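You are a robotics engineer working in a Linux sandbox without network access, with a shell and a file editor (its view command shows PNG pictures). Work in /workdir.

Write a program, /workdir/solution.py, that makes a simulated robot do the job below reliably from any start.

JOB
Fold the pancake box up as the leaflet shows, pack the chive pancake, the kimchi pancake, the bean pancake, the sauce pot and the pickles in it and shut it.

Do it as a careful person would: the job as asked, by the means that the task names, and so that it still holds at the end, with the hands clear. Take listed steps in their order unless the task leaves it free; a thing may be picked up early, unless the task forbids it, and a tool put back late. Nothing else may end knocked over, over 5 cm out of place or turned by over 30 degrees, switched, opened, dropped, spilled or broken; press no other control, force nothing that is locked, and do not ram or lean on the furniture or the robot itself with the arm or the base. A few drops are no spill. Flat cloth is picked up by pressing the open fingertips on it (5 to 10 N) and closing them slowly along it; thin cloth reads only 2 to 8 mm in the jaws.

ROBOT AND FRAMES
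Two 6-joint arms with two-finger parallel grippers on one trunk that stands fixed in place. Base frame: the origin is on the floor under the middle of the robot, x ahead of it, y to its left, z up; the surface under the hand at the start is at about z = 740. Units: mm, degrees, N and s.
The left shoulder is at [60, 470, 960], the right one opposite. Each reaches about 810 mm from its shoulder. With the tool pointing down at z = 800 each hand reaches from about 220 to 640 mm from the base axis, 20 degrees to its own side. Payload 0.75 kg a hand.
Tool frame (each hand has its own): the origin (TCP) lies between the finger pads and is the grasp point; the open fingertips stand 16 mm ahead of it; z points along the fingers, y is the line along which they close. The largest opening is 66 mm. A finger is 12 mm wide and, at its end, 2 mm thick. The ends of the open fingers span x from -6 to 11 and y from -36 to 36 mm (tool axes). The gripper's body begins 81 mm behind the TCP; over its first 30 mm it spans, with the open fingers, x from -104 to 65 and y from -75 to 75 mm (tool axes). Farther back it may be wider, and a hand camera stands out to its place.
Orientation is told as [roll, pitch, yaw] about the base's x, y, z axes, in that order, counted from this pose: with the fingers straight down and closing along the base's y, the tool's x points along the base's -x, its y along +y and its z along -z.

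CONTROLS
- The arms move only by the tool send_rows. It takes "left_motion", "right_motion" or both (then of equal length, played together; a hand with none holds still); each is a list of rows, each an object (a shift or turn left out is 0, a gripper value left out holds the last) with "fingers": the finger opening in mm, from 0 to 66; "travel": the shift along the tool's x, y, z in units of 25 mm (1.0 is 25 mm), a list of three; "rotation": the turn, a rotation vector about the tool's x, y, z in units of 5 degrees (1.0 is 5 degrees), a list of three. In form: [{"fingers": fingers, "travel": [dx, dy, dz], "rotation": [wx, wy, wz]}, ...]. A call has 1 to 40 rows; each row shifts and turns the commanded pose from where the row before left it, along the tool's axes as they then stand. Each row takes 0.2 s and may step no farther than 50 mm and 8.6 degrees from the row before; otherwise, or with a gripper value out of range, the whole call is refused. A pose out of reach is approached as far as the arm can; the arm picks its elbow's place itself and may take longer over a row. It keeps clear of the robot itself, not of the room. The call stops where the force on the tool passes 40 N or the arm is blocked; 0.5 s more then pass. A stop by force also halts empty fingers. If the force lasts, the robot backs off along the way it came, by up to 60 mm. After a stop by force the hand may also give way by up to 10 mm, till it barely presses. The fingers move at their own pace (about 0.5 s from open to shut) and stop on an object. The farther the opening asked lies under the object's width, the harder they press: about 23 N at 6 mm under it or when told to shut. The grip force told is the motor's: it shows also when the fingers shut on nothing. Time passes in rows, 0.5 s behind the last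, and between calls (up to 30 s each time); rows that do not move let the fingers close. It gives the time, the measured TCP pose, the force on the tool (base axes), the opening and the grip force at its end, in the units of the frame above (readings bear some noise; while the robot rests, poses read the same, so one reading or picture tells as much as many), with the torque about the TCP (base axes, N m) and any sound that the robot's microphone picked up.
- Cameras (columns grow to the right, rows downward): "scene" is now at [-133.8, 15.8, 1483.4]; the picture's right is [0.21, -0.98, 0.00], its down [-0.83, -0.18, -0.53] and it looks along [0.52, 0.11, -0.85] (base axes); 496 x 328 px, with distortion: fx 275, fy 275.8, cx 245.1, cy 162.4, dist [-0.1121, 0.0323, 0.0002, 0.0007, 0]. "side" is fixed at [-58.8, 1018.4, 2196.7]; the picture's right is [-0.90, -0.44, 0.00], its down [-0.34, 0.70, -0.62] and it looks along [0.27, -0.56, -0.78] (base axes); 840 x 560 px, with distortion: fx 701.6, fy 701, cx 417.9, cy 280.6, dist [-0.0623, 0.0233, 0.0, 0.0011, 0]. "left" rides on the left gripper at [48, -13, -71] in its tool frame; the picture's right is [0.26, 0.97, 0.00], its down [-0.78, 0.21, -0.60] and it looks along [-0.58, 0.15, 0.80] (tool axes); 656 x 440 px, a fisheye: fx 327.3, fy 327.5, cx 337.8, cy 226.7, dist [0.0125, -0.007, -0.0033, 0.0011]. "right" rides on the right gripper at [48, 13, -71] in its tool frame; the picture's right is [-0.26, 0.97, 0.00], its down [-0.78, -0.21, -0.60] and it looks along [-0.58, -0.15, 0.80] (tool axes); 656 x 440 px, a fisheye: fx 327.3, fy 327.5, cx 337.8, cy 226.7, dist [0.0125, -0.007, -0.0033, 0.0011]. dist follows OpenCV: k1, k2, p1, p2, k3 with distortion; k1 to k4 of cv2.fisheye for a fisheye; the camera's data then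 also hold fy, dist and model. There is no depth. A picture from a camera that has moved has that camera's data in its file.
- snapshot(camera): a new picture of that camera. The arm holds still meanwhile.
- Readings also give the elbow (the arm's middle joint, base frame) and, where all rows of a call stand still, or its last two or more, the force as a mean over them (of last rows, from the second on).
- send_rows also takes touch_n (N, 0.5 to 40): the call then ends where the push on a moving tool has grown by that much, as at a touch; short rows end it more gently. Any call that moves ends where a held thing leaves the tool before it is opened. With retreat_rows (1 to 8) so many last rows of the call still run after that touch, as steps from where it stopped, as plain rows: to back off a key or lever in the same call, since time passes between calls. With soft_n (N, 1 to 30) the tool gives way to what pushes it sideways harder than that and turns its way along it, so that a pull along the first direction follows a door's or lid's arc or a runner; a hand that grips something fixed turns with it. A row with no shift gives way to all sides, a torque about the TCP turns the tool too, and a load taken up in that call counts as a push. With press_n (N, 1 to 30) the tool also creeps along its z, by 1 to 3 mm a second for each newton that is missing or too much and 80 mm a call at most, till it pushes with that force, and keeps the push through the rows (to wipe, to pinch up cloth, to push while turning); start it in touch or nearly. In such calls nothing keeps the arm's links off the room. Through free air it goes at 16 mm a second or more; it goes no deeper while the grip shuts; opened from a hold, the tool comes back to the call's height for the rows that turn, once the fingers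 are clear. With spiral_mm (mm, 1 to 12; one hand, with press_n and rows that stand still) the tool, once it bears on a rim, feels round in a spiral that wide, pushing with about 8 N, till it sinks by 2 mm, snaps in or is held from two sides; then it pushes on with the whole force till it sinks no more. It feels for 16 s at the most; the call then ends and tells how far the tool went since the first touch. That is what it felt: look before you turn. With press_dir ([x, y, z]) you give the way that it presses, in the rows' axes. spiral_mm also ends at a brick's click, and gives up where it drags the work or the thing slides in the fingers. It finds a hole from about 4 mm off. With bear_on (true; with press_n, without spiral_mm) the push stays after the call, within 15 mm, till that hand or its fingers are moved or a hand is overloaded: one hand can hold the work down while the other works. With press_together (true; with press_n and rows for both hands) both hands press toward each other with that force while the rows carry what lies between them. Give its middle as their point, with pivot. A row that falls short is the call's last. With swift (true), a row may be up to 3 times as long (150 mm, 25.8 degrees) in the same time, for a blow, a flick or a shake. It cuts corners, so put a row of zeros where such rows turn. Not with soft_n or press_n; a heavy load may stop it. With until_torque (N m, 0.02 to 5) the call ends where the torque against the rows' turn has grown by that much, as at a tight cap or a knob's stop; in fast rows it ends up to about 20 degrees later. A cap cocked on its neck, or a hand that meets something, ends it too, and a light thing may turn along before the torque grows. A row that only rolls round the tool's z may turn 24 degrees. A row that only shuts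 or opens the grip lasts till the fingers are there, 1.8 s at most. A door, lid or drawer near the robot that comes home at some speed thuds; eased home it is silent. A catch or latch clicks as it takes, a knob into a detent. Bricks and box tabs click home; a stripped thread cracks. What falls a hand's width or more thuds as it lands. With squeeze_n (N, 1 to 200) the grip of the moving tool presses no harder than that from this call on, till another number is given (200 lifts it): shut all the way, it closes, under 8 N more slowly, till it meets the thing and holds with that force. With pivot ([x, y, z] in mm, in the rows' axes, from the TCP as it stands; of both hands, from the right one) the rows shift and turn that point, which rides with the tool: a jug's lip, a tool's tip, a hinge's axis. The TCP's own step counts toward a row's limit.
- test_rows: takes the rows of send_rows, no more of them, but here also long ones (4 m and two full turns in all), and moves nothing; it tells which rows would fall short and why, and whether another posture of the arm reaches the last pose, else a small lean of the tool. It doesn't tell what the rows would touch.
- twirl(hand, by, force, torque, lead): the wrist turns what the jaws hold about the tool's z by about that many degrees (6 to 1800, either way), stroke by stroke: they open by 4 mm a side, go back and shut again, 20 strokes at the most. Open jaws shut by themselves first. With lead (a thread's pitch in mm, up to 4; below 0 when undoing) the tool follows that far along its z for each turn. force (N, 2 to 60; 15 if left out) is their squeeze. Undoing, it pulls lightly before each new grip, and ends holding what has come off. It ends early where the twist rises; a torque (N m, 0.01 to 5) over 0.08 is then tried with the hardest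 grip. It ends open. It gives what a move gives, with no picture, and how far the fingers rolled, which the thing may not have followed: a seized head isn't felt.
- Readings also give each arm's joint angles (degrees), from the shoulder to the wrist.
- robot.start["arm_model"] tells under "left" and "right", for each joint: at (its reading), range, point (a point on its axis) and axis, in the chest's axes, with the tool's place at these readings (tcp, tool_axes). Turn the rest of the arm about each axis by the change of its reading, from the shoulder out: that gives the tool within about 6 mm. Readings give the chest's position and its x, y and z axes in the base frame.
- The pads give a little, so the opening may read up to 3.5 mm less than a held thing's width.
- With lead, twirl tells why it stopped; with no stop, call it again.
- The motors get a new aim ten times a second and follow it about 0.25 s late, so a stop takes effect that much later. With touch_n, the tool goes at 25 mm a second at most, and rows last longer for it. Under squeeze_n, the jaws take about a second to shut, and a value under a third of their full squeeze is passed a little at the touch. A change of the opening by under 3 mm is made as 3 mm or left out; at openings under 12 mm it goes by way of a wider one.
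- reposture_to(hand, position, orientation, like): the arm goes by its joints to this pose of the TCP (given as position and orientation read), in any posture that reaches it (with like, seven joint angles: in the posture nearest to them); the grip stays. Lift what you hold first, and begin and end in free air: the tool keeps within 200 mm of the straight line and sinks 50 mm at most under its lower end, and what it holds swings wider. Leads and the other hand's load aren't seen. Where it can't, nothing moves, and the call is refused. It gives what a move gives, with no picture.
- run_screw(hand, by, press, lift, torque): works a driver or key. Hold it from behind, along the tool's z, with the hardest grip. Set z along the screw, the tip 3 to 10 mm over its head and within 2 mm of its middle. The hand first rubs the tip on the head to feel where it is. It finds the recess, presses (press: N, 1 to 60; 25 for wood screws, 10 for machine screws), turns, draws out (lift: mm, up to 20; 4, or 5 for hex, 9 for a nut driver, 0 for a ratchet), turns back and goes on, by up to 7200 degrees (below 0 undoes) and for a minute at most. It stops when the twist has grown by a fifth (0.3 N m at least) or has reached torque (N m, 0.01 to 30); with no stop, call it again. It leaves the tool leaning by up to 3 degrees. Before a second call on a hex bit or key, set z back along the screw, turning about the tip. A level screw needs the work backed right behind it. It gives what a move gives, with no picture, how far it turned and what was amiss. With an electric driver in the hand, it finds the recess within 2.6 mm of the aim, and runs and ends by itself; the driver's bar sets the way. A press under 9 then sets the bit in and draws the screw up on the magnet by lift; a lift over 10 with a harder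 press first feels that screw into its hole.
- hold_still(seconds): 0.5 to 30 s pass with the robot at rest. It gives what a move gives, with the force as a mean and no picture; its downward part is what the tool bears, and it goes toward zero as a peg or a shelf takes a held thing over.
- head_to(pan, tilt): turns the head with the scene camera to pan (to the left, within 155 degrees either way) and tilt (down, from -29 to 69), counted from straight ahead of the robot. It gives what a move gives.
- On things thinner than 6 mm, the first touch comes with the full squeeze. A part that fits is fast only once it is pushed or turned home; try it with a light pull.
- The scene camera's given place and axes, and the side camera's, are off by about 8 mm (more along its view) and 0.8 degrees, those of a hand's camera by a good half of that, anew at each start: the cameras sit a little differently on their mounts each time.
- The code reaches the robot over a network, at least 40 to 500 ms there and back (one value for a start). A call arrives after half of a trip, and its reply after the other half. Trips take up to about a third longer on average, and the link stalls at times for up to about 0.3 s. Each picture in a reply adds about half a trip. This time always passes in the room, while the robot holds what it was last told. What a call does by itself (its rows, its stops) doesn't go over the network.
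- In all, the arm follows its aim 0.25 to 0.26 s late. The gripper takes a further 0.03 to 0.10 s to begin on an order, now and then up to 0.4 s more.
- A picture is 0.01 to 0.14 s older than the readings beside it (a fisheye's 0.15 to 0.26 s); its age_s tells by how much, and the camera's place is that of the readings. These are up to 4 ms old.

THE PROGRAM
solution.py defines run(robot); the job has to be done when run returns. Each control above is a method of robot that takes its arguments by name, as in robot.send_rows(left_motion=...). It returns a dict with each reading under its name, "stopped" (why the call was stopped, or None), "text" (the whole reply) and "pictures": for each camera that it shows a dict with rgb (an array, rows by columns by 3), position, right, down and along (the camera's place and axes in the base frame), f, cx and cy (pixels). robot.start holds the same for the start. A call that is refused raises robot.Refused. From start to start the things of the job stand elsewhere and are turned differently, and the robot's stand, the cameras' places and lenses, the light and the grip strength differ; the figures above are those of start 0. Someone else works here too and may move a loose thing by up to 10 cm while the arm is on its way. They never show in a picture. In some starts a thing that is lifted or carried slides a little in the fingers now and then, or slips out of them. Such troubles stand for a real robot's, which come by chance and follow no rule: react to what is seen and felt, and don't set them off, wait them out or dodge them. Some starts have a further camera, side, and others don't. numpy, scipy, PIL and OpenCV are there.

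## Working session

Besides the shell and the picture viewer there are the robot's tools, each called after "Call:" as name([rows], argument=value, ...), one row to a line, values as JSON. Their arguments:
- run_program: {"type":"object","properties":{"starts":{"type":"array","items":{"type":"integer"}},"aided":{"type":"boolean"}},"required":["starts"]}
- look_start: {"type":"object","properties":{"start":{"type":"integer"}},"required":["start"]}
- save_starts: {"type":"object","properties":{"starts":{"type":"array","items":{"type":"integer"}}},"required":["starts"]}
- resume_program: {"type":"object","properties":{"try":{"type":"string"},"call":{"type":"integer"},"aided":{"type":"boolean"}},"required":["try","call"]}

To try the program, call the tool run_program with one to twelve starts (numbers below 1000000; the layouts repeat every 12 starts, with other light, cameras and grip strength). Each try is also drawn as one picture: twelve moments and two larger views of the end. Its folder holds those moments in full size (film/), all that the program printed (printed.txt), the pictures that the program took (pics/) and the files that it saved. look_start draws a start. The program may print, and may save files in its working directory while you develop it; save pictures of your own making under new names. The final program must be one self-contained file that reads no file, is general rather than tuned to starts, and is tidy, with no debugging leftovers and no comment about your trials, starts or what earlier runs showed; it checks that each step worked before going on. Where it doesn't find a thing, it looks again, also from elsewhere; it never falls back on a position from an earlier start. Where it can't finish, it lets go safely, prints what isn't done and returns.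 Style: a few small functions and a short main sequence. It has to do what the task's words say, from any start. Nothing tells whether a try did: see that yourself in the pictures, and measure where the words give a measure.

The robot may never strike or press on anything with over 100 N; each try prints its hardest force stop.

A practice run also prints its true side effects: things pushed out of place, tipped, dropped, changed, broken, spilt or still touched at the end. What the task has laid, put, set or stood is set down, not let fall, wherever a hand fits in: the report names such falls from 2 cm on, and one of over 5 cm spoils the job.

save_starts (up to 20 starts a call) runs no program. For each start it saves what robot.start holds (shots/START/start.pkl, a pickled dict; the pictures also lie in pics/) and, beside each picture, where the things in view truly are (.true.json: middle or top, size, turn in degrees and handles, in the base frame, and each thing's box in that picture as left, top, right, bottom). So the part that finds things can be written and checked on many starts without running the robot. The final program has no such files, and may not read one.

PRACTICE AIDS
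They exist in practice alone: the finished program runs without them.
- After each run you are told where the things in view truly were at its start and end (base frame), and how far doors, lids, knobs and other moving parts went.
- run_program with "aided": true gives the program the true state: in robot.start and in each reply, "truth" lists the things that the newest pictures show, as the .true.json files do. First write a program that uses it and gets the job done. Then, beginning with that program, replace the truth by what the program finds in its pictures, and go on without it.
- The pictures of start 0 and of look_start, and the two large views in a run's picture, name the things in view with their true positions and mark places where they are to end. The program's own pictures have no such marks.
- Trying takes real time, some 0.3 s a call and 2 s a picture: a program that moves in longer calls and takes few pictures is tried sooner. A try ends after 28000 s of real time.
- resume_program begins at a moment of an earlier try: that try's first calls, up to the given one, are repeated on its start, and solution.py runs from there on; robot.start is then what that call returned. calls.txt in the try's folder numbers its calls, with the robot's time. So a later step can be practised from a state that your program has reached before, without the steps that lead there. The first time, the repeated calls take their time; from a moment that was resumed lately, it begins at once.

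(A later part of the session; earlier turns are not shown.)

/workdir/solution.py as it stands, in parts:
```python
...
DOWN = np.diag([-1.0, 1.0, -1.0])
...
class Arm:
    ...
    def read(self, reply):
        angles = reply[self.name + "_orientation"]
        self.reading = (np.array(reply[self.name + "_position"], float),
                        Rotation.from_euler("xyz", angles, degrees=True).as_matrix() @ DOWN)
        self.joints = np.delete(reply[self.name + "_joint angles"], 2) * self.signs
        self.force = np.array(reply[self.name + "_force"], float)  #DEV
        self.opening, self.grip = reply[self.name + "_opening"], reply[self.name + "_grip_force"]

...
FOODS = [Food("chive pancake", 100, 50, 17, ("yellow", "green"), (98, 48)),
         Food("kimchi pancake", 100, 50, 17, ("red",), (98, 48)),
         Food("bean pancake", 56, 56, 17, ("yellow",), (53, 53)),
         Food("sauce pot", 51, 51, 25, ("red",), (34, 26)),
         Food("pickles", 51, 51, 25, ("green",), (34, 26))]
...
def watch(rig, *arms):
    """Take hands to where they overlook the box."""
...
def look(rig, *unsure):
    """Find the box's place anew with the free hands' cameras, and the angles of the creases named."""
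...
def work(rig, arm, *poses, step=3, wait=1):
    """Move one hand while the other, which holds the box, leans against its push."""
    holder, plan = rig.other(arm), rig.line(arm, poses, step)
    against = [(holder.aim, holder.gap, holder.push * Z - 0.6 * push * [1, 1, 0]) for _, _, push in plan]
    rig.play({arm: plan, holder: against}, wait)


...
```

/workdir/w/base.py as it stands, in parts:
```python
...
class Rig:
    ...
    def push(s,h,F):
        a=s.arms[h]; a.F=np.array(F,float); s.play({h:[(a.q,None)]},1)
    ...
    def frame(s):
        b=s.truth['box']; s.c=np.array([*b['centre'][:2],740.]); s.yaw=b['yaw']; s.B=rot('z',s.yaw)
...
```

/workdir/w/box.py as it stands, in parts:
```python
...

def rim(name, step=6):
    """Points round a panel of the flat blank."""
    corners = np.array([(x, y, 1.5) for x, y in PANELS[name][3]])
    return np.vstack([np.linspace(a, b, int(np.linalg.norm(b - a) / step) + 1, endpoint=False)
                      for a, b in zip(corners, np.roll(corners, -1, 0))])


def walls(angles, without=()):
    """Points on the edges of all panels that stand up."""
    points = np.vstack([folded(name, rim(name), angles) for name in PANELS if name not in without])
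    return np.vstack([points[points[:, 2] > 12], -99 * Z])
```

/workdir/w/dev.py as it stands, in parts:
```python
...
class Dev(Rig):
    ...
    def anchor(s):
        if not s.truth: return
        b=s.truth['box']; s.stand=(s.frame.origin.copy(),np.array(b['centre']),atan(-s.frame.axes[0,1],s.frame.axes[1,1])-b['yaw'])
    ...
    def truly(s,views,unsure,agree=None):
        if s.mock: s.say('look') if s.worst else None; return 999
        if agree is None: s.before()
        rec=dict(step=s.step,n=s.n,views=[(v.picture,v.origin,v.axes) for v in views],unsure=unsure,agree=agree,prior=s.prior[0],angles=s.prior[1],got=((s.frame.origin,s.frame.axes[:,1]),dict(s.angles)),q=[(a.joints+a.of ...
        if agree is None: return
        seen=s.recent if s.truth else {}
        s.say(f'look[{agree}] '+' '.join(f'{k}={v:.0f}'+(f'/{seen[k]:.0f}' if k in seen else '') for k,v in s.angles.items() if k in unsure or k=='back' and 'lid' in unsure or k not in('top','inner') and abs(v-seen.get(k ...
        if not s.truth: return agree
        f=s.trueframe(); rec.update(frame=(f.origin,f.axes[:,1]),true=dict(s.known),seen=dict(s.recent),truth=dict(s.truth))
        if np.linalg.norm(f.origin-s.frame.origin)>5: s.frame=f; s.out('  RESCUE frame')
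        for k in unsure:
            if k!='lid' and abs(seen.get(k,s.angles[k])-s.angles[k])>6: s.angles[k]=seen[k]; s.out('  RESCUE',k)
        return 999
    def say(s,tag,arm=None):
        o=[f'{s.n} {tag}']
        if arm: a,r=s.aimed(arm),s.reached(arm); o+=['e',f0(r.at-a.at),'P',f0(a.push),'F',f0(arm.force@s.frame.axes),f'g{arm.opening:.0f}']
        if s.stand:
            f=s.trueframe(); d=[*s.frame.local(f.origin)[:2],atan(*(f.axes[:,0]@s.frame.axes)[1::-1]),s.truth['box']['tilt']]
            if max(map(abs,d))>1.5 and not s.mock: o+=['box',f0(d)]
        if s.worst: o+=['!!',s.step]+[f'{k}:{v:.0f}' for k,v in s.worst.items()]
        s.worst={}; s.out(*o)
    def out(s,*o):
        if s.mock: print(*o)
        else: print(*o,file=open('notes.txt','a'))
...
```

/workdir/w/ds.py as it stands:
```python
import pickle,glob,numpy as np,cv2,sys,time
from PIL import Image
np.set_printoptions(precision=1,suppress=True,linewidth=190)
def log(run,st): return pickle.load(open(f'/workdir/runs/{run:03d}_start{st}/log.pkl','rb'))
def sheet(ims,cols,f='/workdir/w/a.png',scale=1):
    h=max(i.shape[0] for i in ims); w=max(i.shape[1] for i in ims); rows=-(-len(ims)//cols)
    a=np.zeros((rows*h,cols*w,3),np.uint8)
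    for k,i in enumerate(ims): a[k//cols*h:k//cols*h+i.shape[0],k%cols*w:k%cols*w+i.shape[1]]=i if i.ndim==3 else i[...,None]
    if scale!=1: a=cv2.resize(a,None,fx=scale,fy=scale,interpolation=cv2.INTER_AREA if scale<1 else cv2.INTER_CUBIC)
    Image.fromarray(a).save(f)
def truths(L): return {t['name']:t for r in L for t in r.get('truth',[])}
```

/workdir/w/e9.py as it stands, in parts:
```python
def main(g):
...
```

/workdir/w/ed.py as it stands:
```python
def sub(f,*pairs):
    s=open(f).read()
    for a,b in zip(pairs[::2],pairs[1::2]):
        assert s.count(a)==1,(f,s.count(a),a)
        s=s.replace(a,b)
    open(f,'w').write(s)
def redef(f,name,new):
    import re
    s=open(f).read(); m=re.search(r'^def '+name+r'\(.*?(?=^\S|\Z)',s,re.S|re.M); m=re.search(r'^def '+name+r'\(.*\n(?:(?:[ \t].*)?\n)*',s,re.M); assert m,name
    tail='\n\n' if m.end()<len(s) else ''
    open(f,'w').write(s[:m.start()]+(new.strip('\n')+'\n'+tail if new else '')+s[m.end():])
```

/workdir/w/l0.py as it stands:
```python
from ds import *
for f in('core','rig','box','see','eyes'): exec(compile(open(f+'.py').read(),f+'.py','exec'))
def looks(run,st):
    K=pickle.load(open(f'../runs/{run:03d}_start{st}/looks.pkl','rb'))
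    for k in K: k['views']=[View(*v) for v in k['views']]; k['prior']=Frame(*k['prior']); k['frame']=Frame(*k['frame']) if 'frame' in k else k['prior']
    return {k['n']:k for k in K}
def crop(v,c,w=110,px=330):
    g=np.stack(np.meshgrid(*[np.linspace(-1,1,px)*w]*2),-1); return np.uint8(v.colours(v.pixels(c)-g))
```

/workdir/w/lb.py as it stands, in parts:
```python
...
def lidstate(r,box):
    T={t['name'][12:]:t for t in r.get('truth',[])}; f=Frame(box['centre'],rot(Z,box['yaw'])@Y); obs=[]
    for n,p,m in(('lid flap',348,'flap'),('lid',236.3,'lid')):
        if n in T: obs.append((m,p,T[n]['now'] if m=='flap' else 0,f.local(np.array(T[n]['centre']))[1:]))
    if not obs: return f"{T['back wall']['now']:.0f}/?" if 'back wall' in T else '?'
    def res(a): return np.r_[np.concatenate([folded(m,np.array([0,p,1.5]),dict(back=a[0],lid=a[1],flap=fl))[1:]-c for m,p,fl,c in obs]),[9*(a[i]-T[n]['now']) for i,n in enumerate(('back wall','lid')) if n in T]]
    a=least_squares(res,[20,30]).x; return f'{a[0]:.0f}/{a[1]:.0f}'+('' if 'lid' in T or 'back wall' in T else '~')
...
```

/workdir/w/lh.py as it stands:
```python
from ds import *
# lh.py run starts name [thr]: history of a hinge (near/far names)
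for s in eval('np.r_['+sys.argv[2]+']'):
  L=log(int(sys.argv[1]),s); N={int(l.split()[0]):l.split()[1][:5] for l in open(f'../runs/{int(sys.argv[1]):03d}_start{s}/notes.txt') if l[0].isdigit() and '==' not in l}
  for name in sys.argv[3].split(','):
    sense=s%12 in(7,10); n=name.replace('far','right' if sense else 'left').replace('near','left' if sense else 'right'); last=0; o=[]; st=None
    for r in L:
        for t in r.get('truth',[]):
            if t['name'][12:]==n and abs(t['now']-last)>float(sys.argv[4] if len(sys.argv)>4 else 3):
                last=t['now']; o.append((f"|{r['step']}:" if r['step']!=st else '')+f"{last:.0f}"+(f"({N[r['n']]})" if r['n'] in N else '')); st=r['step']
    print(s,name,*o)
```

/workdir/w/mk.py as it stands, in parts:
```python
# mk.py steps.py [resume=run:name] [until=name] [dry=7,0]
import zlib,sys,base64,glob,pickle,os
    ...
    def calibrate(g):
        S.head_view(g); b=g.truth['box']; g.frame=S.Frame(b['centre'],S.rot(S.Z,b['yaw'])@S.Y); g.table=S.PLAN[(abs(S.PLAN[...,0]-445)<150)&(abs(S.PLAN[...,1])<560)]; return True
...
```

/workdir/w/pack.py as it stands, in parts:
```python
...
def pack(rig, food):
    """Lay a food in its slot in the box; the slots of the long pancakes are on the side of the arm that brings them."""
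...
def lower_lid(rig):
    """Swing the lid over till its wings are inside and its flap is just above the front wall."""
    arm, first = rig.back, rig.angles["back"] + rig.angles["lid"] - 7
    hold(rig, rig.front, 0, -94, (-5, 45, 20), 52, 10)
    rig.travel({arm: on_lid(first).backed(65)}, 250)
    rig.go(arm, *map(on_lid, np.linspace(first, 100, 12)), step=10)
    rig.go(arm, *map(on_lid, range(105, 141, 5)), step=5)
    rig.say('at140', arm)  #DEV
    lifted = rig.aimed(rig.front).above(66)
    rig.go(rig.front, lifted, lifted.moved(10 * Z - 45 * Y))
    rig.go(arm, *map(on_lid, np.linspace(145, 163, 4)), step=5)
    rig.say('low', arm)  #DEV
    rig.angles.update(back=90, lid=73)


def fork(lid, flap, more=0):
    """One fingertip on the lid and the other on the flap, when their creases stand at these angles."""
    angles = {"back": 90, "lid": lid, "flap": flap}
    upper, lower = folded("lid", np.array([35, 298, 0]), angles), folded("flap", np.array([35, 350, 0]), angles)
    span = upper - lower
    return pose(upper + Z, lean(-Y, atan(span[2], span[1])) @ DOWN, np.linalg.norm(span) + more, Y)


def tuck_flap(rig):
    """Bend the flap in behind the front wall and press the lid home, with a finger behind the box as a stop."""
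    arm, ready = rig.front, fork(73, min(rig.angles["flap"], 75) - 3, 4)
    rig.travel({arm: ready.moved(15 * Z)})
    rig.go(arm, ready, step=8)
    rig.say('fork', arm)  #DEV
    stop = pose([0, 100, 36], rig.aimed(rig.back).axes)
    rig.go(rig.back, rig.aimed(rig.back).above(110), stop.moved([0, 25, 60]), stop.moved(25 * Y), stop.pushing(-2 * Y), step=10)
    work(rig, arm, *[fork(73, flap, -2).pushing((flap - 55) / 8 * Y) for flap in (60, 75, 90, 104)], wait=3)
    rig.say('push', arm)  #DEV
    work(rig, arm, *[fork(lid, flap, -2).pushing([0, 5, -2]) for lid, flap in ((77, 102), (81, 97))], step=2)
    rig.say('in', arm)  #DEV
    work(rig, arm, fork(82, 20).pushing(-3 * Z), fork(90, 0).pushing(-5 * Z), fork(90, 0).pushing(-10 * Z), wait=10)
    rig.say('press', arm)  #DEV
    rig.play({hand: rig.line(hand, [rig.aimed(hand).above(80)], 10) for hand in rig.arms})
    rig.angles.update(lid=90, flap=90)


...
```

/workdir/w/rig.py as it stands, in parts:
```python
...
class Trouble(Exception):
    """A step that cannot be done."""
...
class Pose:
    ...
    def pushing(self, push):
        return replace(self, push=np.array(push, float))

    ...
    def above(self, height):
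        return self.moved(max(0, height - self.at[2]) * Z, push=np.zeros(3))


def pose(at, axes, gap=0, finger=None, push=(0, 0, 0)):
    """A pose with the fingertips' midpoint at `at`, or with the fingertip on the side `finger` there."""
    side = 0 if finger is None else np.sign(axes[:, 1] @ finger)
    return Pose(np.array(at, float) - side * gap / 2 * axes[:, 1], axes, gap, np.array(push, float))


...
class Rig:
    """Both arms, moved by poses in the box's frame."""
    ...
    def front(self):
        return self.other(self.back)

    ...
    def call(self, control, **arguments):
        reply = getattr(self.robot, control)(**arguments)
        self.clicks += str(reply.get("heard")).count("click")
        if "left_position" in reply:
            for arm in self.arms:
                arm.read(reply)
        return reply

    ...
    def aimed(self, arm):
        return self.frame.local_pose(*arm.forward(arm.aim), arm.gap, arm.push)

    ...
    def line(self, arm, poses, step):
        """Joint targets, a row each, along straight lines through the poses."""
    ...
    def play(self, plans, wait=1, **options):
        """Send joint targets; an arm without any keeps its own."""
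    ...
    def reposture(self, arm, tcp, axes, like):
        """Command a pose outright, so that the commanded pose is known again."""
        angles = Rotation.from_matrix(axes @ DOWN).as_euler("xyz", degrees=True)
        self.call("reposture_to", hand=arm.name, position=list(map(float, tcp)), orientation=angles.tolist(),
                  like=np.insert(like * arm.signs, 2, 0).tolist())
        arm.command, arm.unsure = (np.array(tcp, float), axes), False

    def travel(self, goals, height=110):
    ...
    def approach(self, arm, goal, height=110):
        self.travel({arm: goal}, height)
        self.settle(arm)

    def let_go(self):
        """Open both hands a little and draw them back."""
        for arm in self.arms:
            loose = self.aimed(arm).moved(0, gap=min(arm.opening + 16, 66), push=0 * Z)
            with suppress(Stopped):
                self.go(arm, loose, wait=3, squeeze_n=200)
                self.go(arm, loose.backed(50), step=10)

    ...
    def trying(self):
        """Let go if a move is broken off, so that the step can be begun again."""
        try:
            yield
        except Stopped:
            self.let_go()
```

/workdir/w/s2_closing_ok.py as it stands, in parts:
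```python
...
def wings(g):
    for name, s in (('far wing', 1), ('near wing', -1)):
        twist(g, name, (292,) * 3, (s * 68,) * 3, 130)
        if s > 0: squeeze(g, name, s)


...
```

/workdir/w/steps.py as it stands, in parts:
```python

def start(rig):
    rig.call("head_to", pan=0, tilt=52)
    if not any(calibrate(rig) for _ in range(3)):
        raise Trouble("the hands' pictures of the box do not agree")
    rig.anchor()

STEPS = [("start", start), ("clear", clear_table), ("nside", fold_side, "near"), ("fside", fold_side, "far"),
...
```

Call:
resume_program(try="045_start110", call=370, aided=true)

```text
start 110: the program ran to its end; ended at 1788 s after 336 calls; force stops 0; side effects: none; picture: runs/047_start110/film.png
truly, at the start (base frame, mm): pancake box middle [401.0, 91.0, 741.0], turned 151.0 degrees; chive pancake middle [344.0, 363.0, 748.0], turned 100.0 degrees; pancake box inside top [400.0, 89.0, 743.0], turned 151.0 degrees; kimchi pancake middle [463.0, 398.0, 748.0], turned 125.0 degrees; bean pancake middle [577.0, 325.0, 748.0], turned 36.0 degrees; sauce pot middle [457.0, -281.0, 752.0], turned -26.0 degrees; pickles middle [509.0, -423.0, 752.0], turned -104.0 degrees; pancake box inner wall middle [487.0, 244.0, 741.0], turned to 0.0 degrees (shut 90.0, open 0.0); pancake box wall top middle [473.0, 220.0, 741.0], turned to -0.0 degrees (shut 90.0, open 0.0); pancake box front wall middle [460.0, 196.0, 741.0], turned to -0.0 degrees (shut 90.0, open 0.0); pancake box right front ear middle [351.0, 259.0, 741.0], turned to -0.0 degrees (shut 90.0, open 0.0); pancake box back wall middle [342.0, -15.0, 741.0], turned to -0.0 degrees (shut 90.0, open 0.0); pancake box lid middle [286.0, -116.0, 741.0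], turned to 0.0 degrees (shut 90.0, open 0.0); pancake box left front ear middle [570.0, 136.0, 741.0], turned to -0.0 degrees (shut 90.0, open 0.0); pancake box left back ear middle [452.0, -75.0, 741.0], turned to 0.0 degrees (shut 90.0, open 0.0); pancake box left lid wing middle [386.0, -175.0, 741.0], turned to 0.0 degrees (shut 90.0, open 0.0)
truly, at the end (base frame, mm): pancake box middle [402.0, -2.0, 741.0], turned -180.0 degrees; chive pancake middle [448.0, 27.0, 751.0], turned 90.0 degrees; pancake box inside top [402.0, -4.0, 743.0], turned -180.0 degrees; kimchi pancake middle [358.0, 28.0, 751.0], turned 90.0 degrees; bean pancake middle [404.0, -53.0, 751.0], turned -30.0 degrees; sauce pot middle [463.0, -50.0, 755.0], turned -7.0 degrees; pickles middle [347.0, -48.0, 755.0], turned 16.0 degrees; pancake box wall top middle [402.0, 91.0, 790.0], turned to 84.4 degrees (shut 90.0, open 0.0); pancake box front wall middle [402.0, 94.0, 766.0], turned to 89.4 degrees (shut 90.0, open 0.0); pancake box inner wall middle [402.0, 87.0, 767.0], turned to 94.7 degrees (shut 90.0, open 0.0); pancake box lid flap middle [402.0, 83.0, 763.0], turned to 85.7 degrees (shut 90.0, open 0.0); pancake box lid middle [402.0, -9.0, 786.0], turned to 94.1 degrees (shut 90.0, open 0.0); pancake box right lid wing middle [308.0, -7.0, 767.0], turned to 97.7 degrees (shut 90.0, open 0.0); pancake box right side middle [300.0, -3.0, 766.0], turned to 89.5 degrees (shut 90.0, open 0.0); pancake box left lid wing middle [497.0, -6.0, 767.0], turned to 97.0 degrees (shut 90.0, open 0.0); pancake box left side middle [504.0, -2.0, 766.0], turned to 89.5 degrees (shut 90.0, open 0.0)
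truly, parts that move: pancake box inner wall turns from 90 (shut) to 0 (open) degrees: 0 at the start, 0 to 94.7 on the way, 94.7 at the end; pancake box wall top turns from 90 (shut) to 0 (open) degrees: -0 at the start, -0 to 84.4 on the way, 84.4 at the end; pancake box front wall turns from 90 (shut) to 0 (open) degrees: -0 at the start, -0 to 89.4 on the way, 89.4 at the end; pancake box right front ear turns from 90 (shut) to 0 (open) degrees: -0 at the start, -0 to 89.6 on the way, 89.6 at the end; pancake box back wall turns from 90 (shut) to 0 (open) degrees: -0 at the start, -0 to 90.7 on the way, 87.9 at the end; pancake box lid turns from 90 (shut) to 0 (open) degrees: 0 at the start, 0 to 94.1 on the way, 94.1 at the end; pancake box left front ear turns from 90 (shut) to 0 (open) degrees: -0 at the start, -0 to 89.6 on the way, 89.6 at the end; pancake box left back ear turns from 90 (shut) to 0 (open) degrees: 0 at the start, 0 to 98.8 on the way, 90.2 at the end
```

View /workdir/runs/047_start110/film.png

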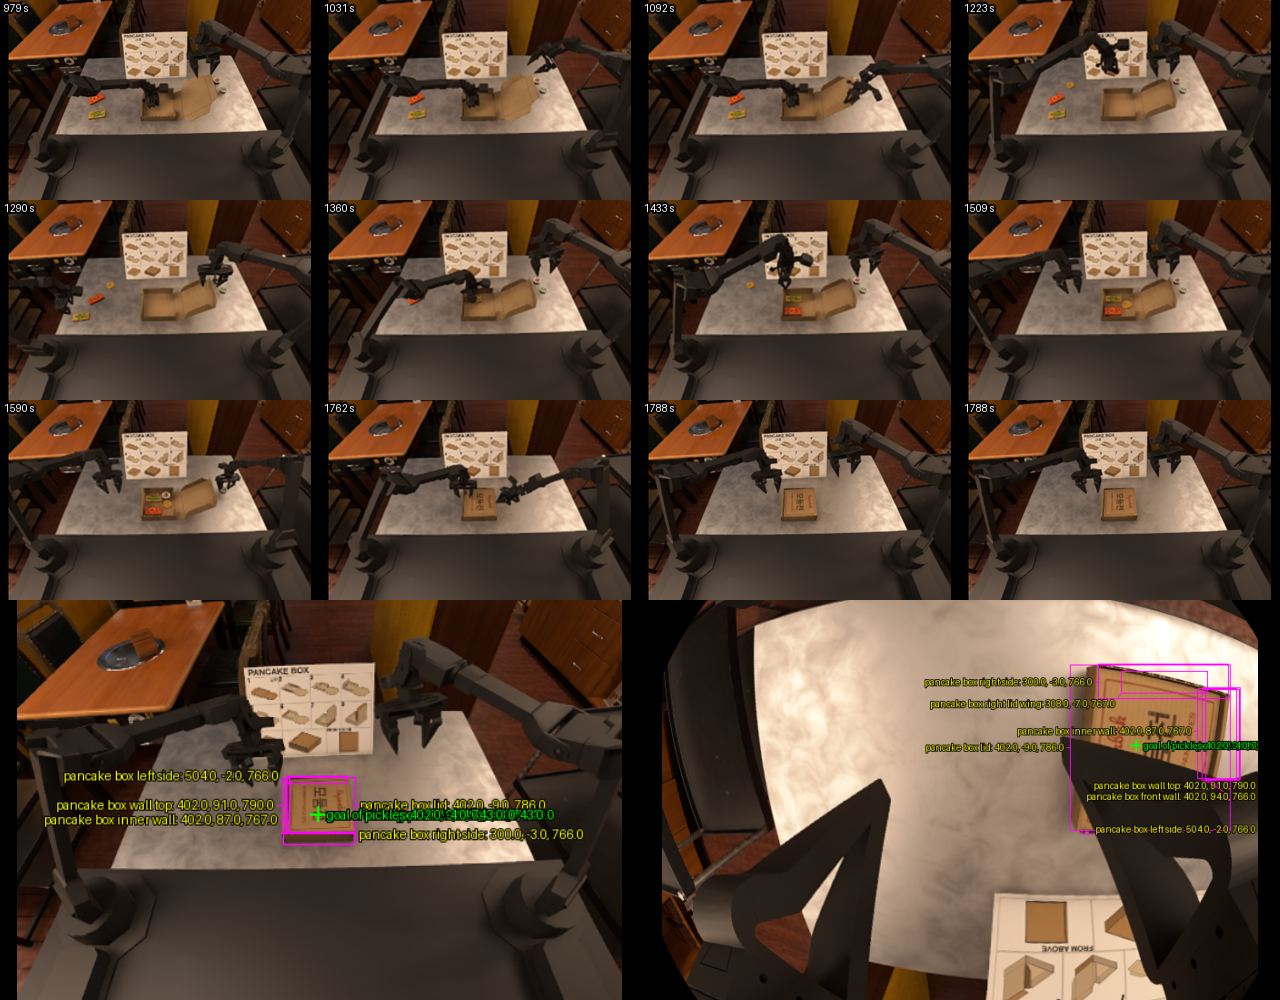

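```bash
cd /workdir/w; python3 lh.py 47 110 "far lid wing,near lid wing,lid flap" 2;  grep -vE "step|left the|locate|place" ../runs/047_start110/notes.txt | sed -E 's/ P [-0-9,]+ F [-0-9,]+//; s/(far|near) (back|front) ear=[0-9\/]+ //g' | cut -c1-80 | tr '\n' ';'; python3 - <<'E'
from lb import *
box=None;o=[]
for r in log(47,110):
    box=next((t for t in r.get('truth',[]) if t['name']=='pancake box'),box)
    if r['step']=='shut':
        s=lidstate(r,box)+f"@{box['centre'][1]:.0f}"
        if not o or o[-1]!=s: o.append(s)
print(); print(*o)
E
```

```text
110 far lid wing |fwing:128(twist) 74 69 72(touch) 165 98
110 near lid wing |nwing:128(twist) 74 69 73(touch) 168 98
110 lid flap |nwing:-4 -1 |flap:114(twist) 58 |shut:90 106(push) 102 96(in) 91 87
377 grip e 2,-1,1 g2;378 twist e 1,-2,1 g2;384 look[135] far wing=68;388 touch e -1,0,0 g54;390 squeeze e 1,1,1 g20;395 look[137] far wing=98;395 == fwing t=1061;400 grip e 0,0,0 g2;401 twist e 0,-1,-1 g2;407 look[139] near wing=69;414 touch e 2,2,-1 g54;416 squeeze e 2,2,0 g19;422 look[112] near wing=98;422 == nwing t=1164;429 grip e 1,-1,0 g2;430 twist e 1,2,-2 g2;436 look[116] flap=59;436 == flap t=1210;442 look[217] ;450 down 8 e 1,0,1 g66;456 carried 0.0 e 0,-1,0 g37;477 look[217] ;486 down 8 e 1,0,1 g66;493 carried 1.4 e 2,-3,1 g45;499 set e 1,0,3 g45;505 == chive t=1367;511 look[215] ;520 down 0 e 0,0,1 g66;526 carried 2.8 e 1,0,6 g44;531 set e 1,-1,1 g44;537 == kimchi t=1430;543 look[213] ;552 down 16 e 0,0,0 g66;558 carried 1.2 e 4,0,8 g51;564 set e 2,0,1 g51;570 == bean t=1495;576 look[214] ;586 down 4 e 0,0,-1 g66;592 carried 3.8 e 3,-3,9 g46;598 set e 3,2,2 g46;604 == sauce t=1562 box 3,2,0,0;610 look[224] ;617 down 0 e 0,0,0 g66;622 carried 3.9 e 1,-1,0 g48;625 set e 1,1,2 g48;630 == pickles t=1621 box -4,2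,1,0;635 look[216] back=13 lid=21/17;673 at140 e 1,3,1 g66;680 low e -1,2,-3 g0;683 look[83] ;686 fork e 0,-1,2 g52;693 push e 0,4,6 g33;695 in e 0,2,1 g36;699 press e -4,-2,-7 g52;705 look[134] back=88 lid=94/94 flap=90/86;706 == shut t=1774;
16/17@-4 15/19~@-4 14/21~@-4 16/17@-4 22/19@-4 29/22@-4 35/24@-4 42/27@-4 48/30@-4 54/33@-4 61/36@-4 67/38@-4 73/38@-4 78/38@-4 83/38@-4 89/38@-4 91/42@-4 91/49@-4 91/57@-4 91/63@-4 91/68@-3 91/71@-3 91/73@-3 91/71@-3 86/76@-3 86/75@-3 86/79@-3 87/84@-3 87/88@-3 88/93@-3 89/94@-3 88/94@-2
```

```bash
cd /workdir/w; python3 - <<'E'
from ed import *
import re
s=open('box.py').read(); i=s.index('\n\ndef rim('); open('box.py','w').write(s[:i]); r=open('room.py').read(); open('room.py','w').write(s[i:]+r)
sub('rig.py','''        self.call("reposture_to", hand=arm.name, position=list(map(float, tcp)), orientation=angles.tolist(),
                  like=np.insert(like * arm.signs, 2, 0).tolist())
        arm.command, arm.unsure = (np.array(tcp, float), axes), False
''','''        with suppress(self.robot.Refused):
            self.call("reposture_to", hand=arm.name, position=list(map(float, tcp)), orientation=angles.tolist(),
                      like=np.insert(like * arm.signs, 2, 0).tolist())
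            arm.command, arm.unsure = (np.array(tcp, float), axes), False
''')
sub('pack.py','''    arm, first = rig.back, rig.angles["back"] + rig.angles["lid"] - 7
''','''    arm, first = rig.back, rig.angles["back"] + 0.75 * rig.angles["lid"] - 4
''','''    work(rig, arm, fork(82, 20).pushing(-3 * Z), fork(90, 0).pushing(-5 * Z), fork(90, 0).pushing(-10 * Z), wait=10)
    rig.say('press', arm)  #DEV
    rig.play({hand: rig.line(hand, [rig.aimed(hand).above(80)], 10) for hand in rig.arms})
    rig.angles.update(lid=90, flap=90)
''','''    work(rig, arm, pose([35, -94, 56], rig.aimed(arm).axes, 42, -Y, -3 * Z))
''',' the front wall and press the lid home, with',' the front wall, with')
redef('pack.py','shut','''
def press_lid(rig):
    """Press the lid down with one fingertip till the other stands on the front wall."""
    level = pose([35, -93, 52], DOWN, 38, -Y, -3 * Z)
    if not rig.front.push.any():
        rig.approach(rig.front, level.above(90))
    work(rig, rig.front, level, level.pushing(-10 * Z), wait=25)
    rig.say('press', rig.front)  #DEV
    rig.play({arm: rig.line(arm, [rig.aimed(arm).above(80)], 5) for arm in rig.arms})
    rig.angles.update(lid=90, flap=90)


def shut(rig):
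    """Close the lid, and see that it stays level with the walls."""
    for tries in range(4):
        watch(rig, *rig.arms)
        look(rig, "lid")
        turned = rig.angles["back"] + rig.angles["lid"]
        if turned > 178:
            return
        if tries < 3:
            with rig.trying():
                if turned < 167:
                    lower_lid(rig)
                    watch(rig, rig.front)
                    look(rig)
                    tuck_flap(rig)
                press_lid(rig)
    raise Trouble("the lid does not stay down")
''')
sub('dev.py',"if np.linalg.norm(f.origin-s.frame.origin)>5: s.frame=f; s.out('  RESCUE frame')","if np.linalg.norm(f.origin-s.frame.origin)>5: s.out('  WRONG frame')",
"s.angles[k]=seen[k]; s.out('  RESCUE',k)\n        return 999","s.out('  WRONG',k)\n        return agree")
open('main.py','w').write('''

# ---------------------------------------------------------------- the job

def get_bearings(rig):
    rig.call("head_to", pan=0, tilt=52)
    if not any(calibrate(rig) for _ in range(3)):
        raise Trouble("the hands' pictures of the box do not agree")


def pack_all(rig):
    for food in FOODS:
        pack(rig, food)


def run(robot):
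    rig = Rig(robot)
    to_do = [("finding the box", get_bearings), ("making room", clear_table), ("folding the box", fold_box),
             ("packing the food", pack_all), ("shutting the lid", shut)]
    try:
        while to_do:
            to_do[0][1](rig)
            del to_do[0]
    except (Trouble, robot.Refused) as trouble:
        rig.let_go()
        print(f"Not done: {', '.join(name for name, _ in to_do)} ({trouble}).")
''')
open('steps.py','w').write('''

def start(rig):
    get_bearings(rig); rig.anchor()

'''+open('steps.py').read()[open('steps.py').read().index('STEPS'):]) if False else None
open('build.py','w').write('''import re
head=\'\'\'"""Fold the pancake box, pack the three pancakes and the two pots in it, and shut it."""\\n\'\'\'
src=head+''.join(open(f+'.py').read() for f in 'core rig box see eyes fold pack main'.split())
src=''.join(l for l in src.splitlines(True) if not l.rstrip().endswith('#DEV'))
open('../solution.py','w').write(src); compile(src,'s','exec'); print(len(src.splitlines()),'lines; longest',max(map(len,src.splitlines())))
''')
E
python3 build.py
export OMP_NUM_THREADS=1 OPENBLAS_NUM_THREADS=1; sh dry.sh steps.py dry=0 | tail -5; python3 mk.py steps.py
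```

```text
1501 lines; longest 134
366 carried 3.0 !! pickles Breach:12
389 fork !! shut hands:20
391 push !! shut hands:24
398 look !! shut Freach:3
398 == shut t=1713
```

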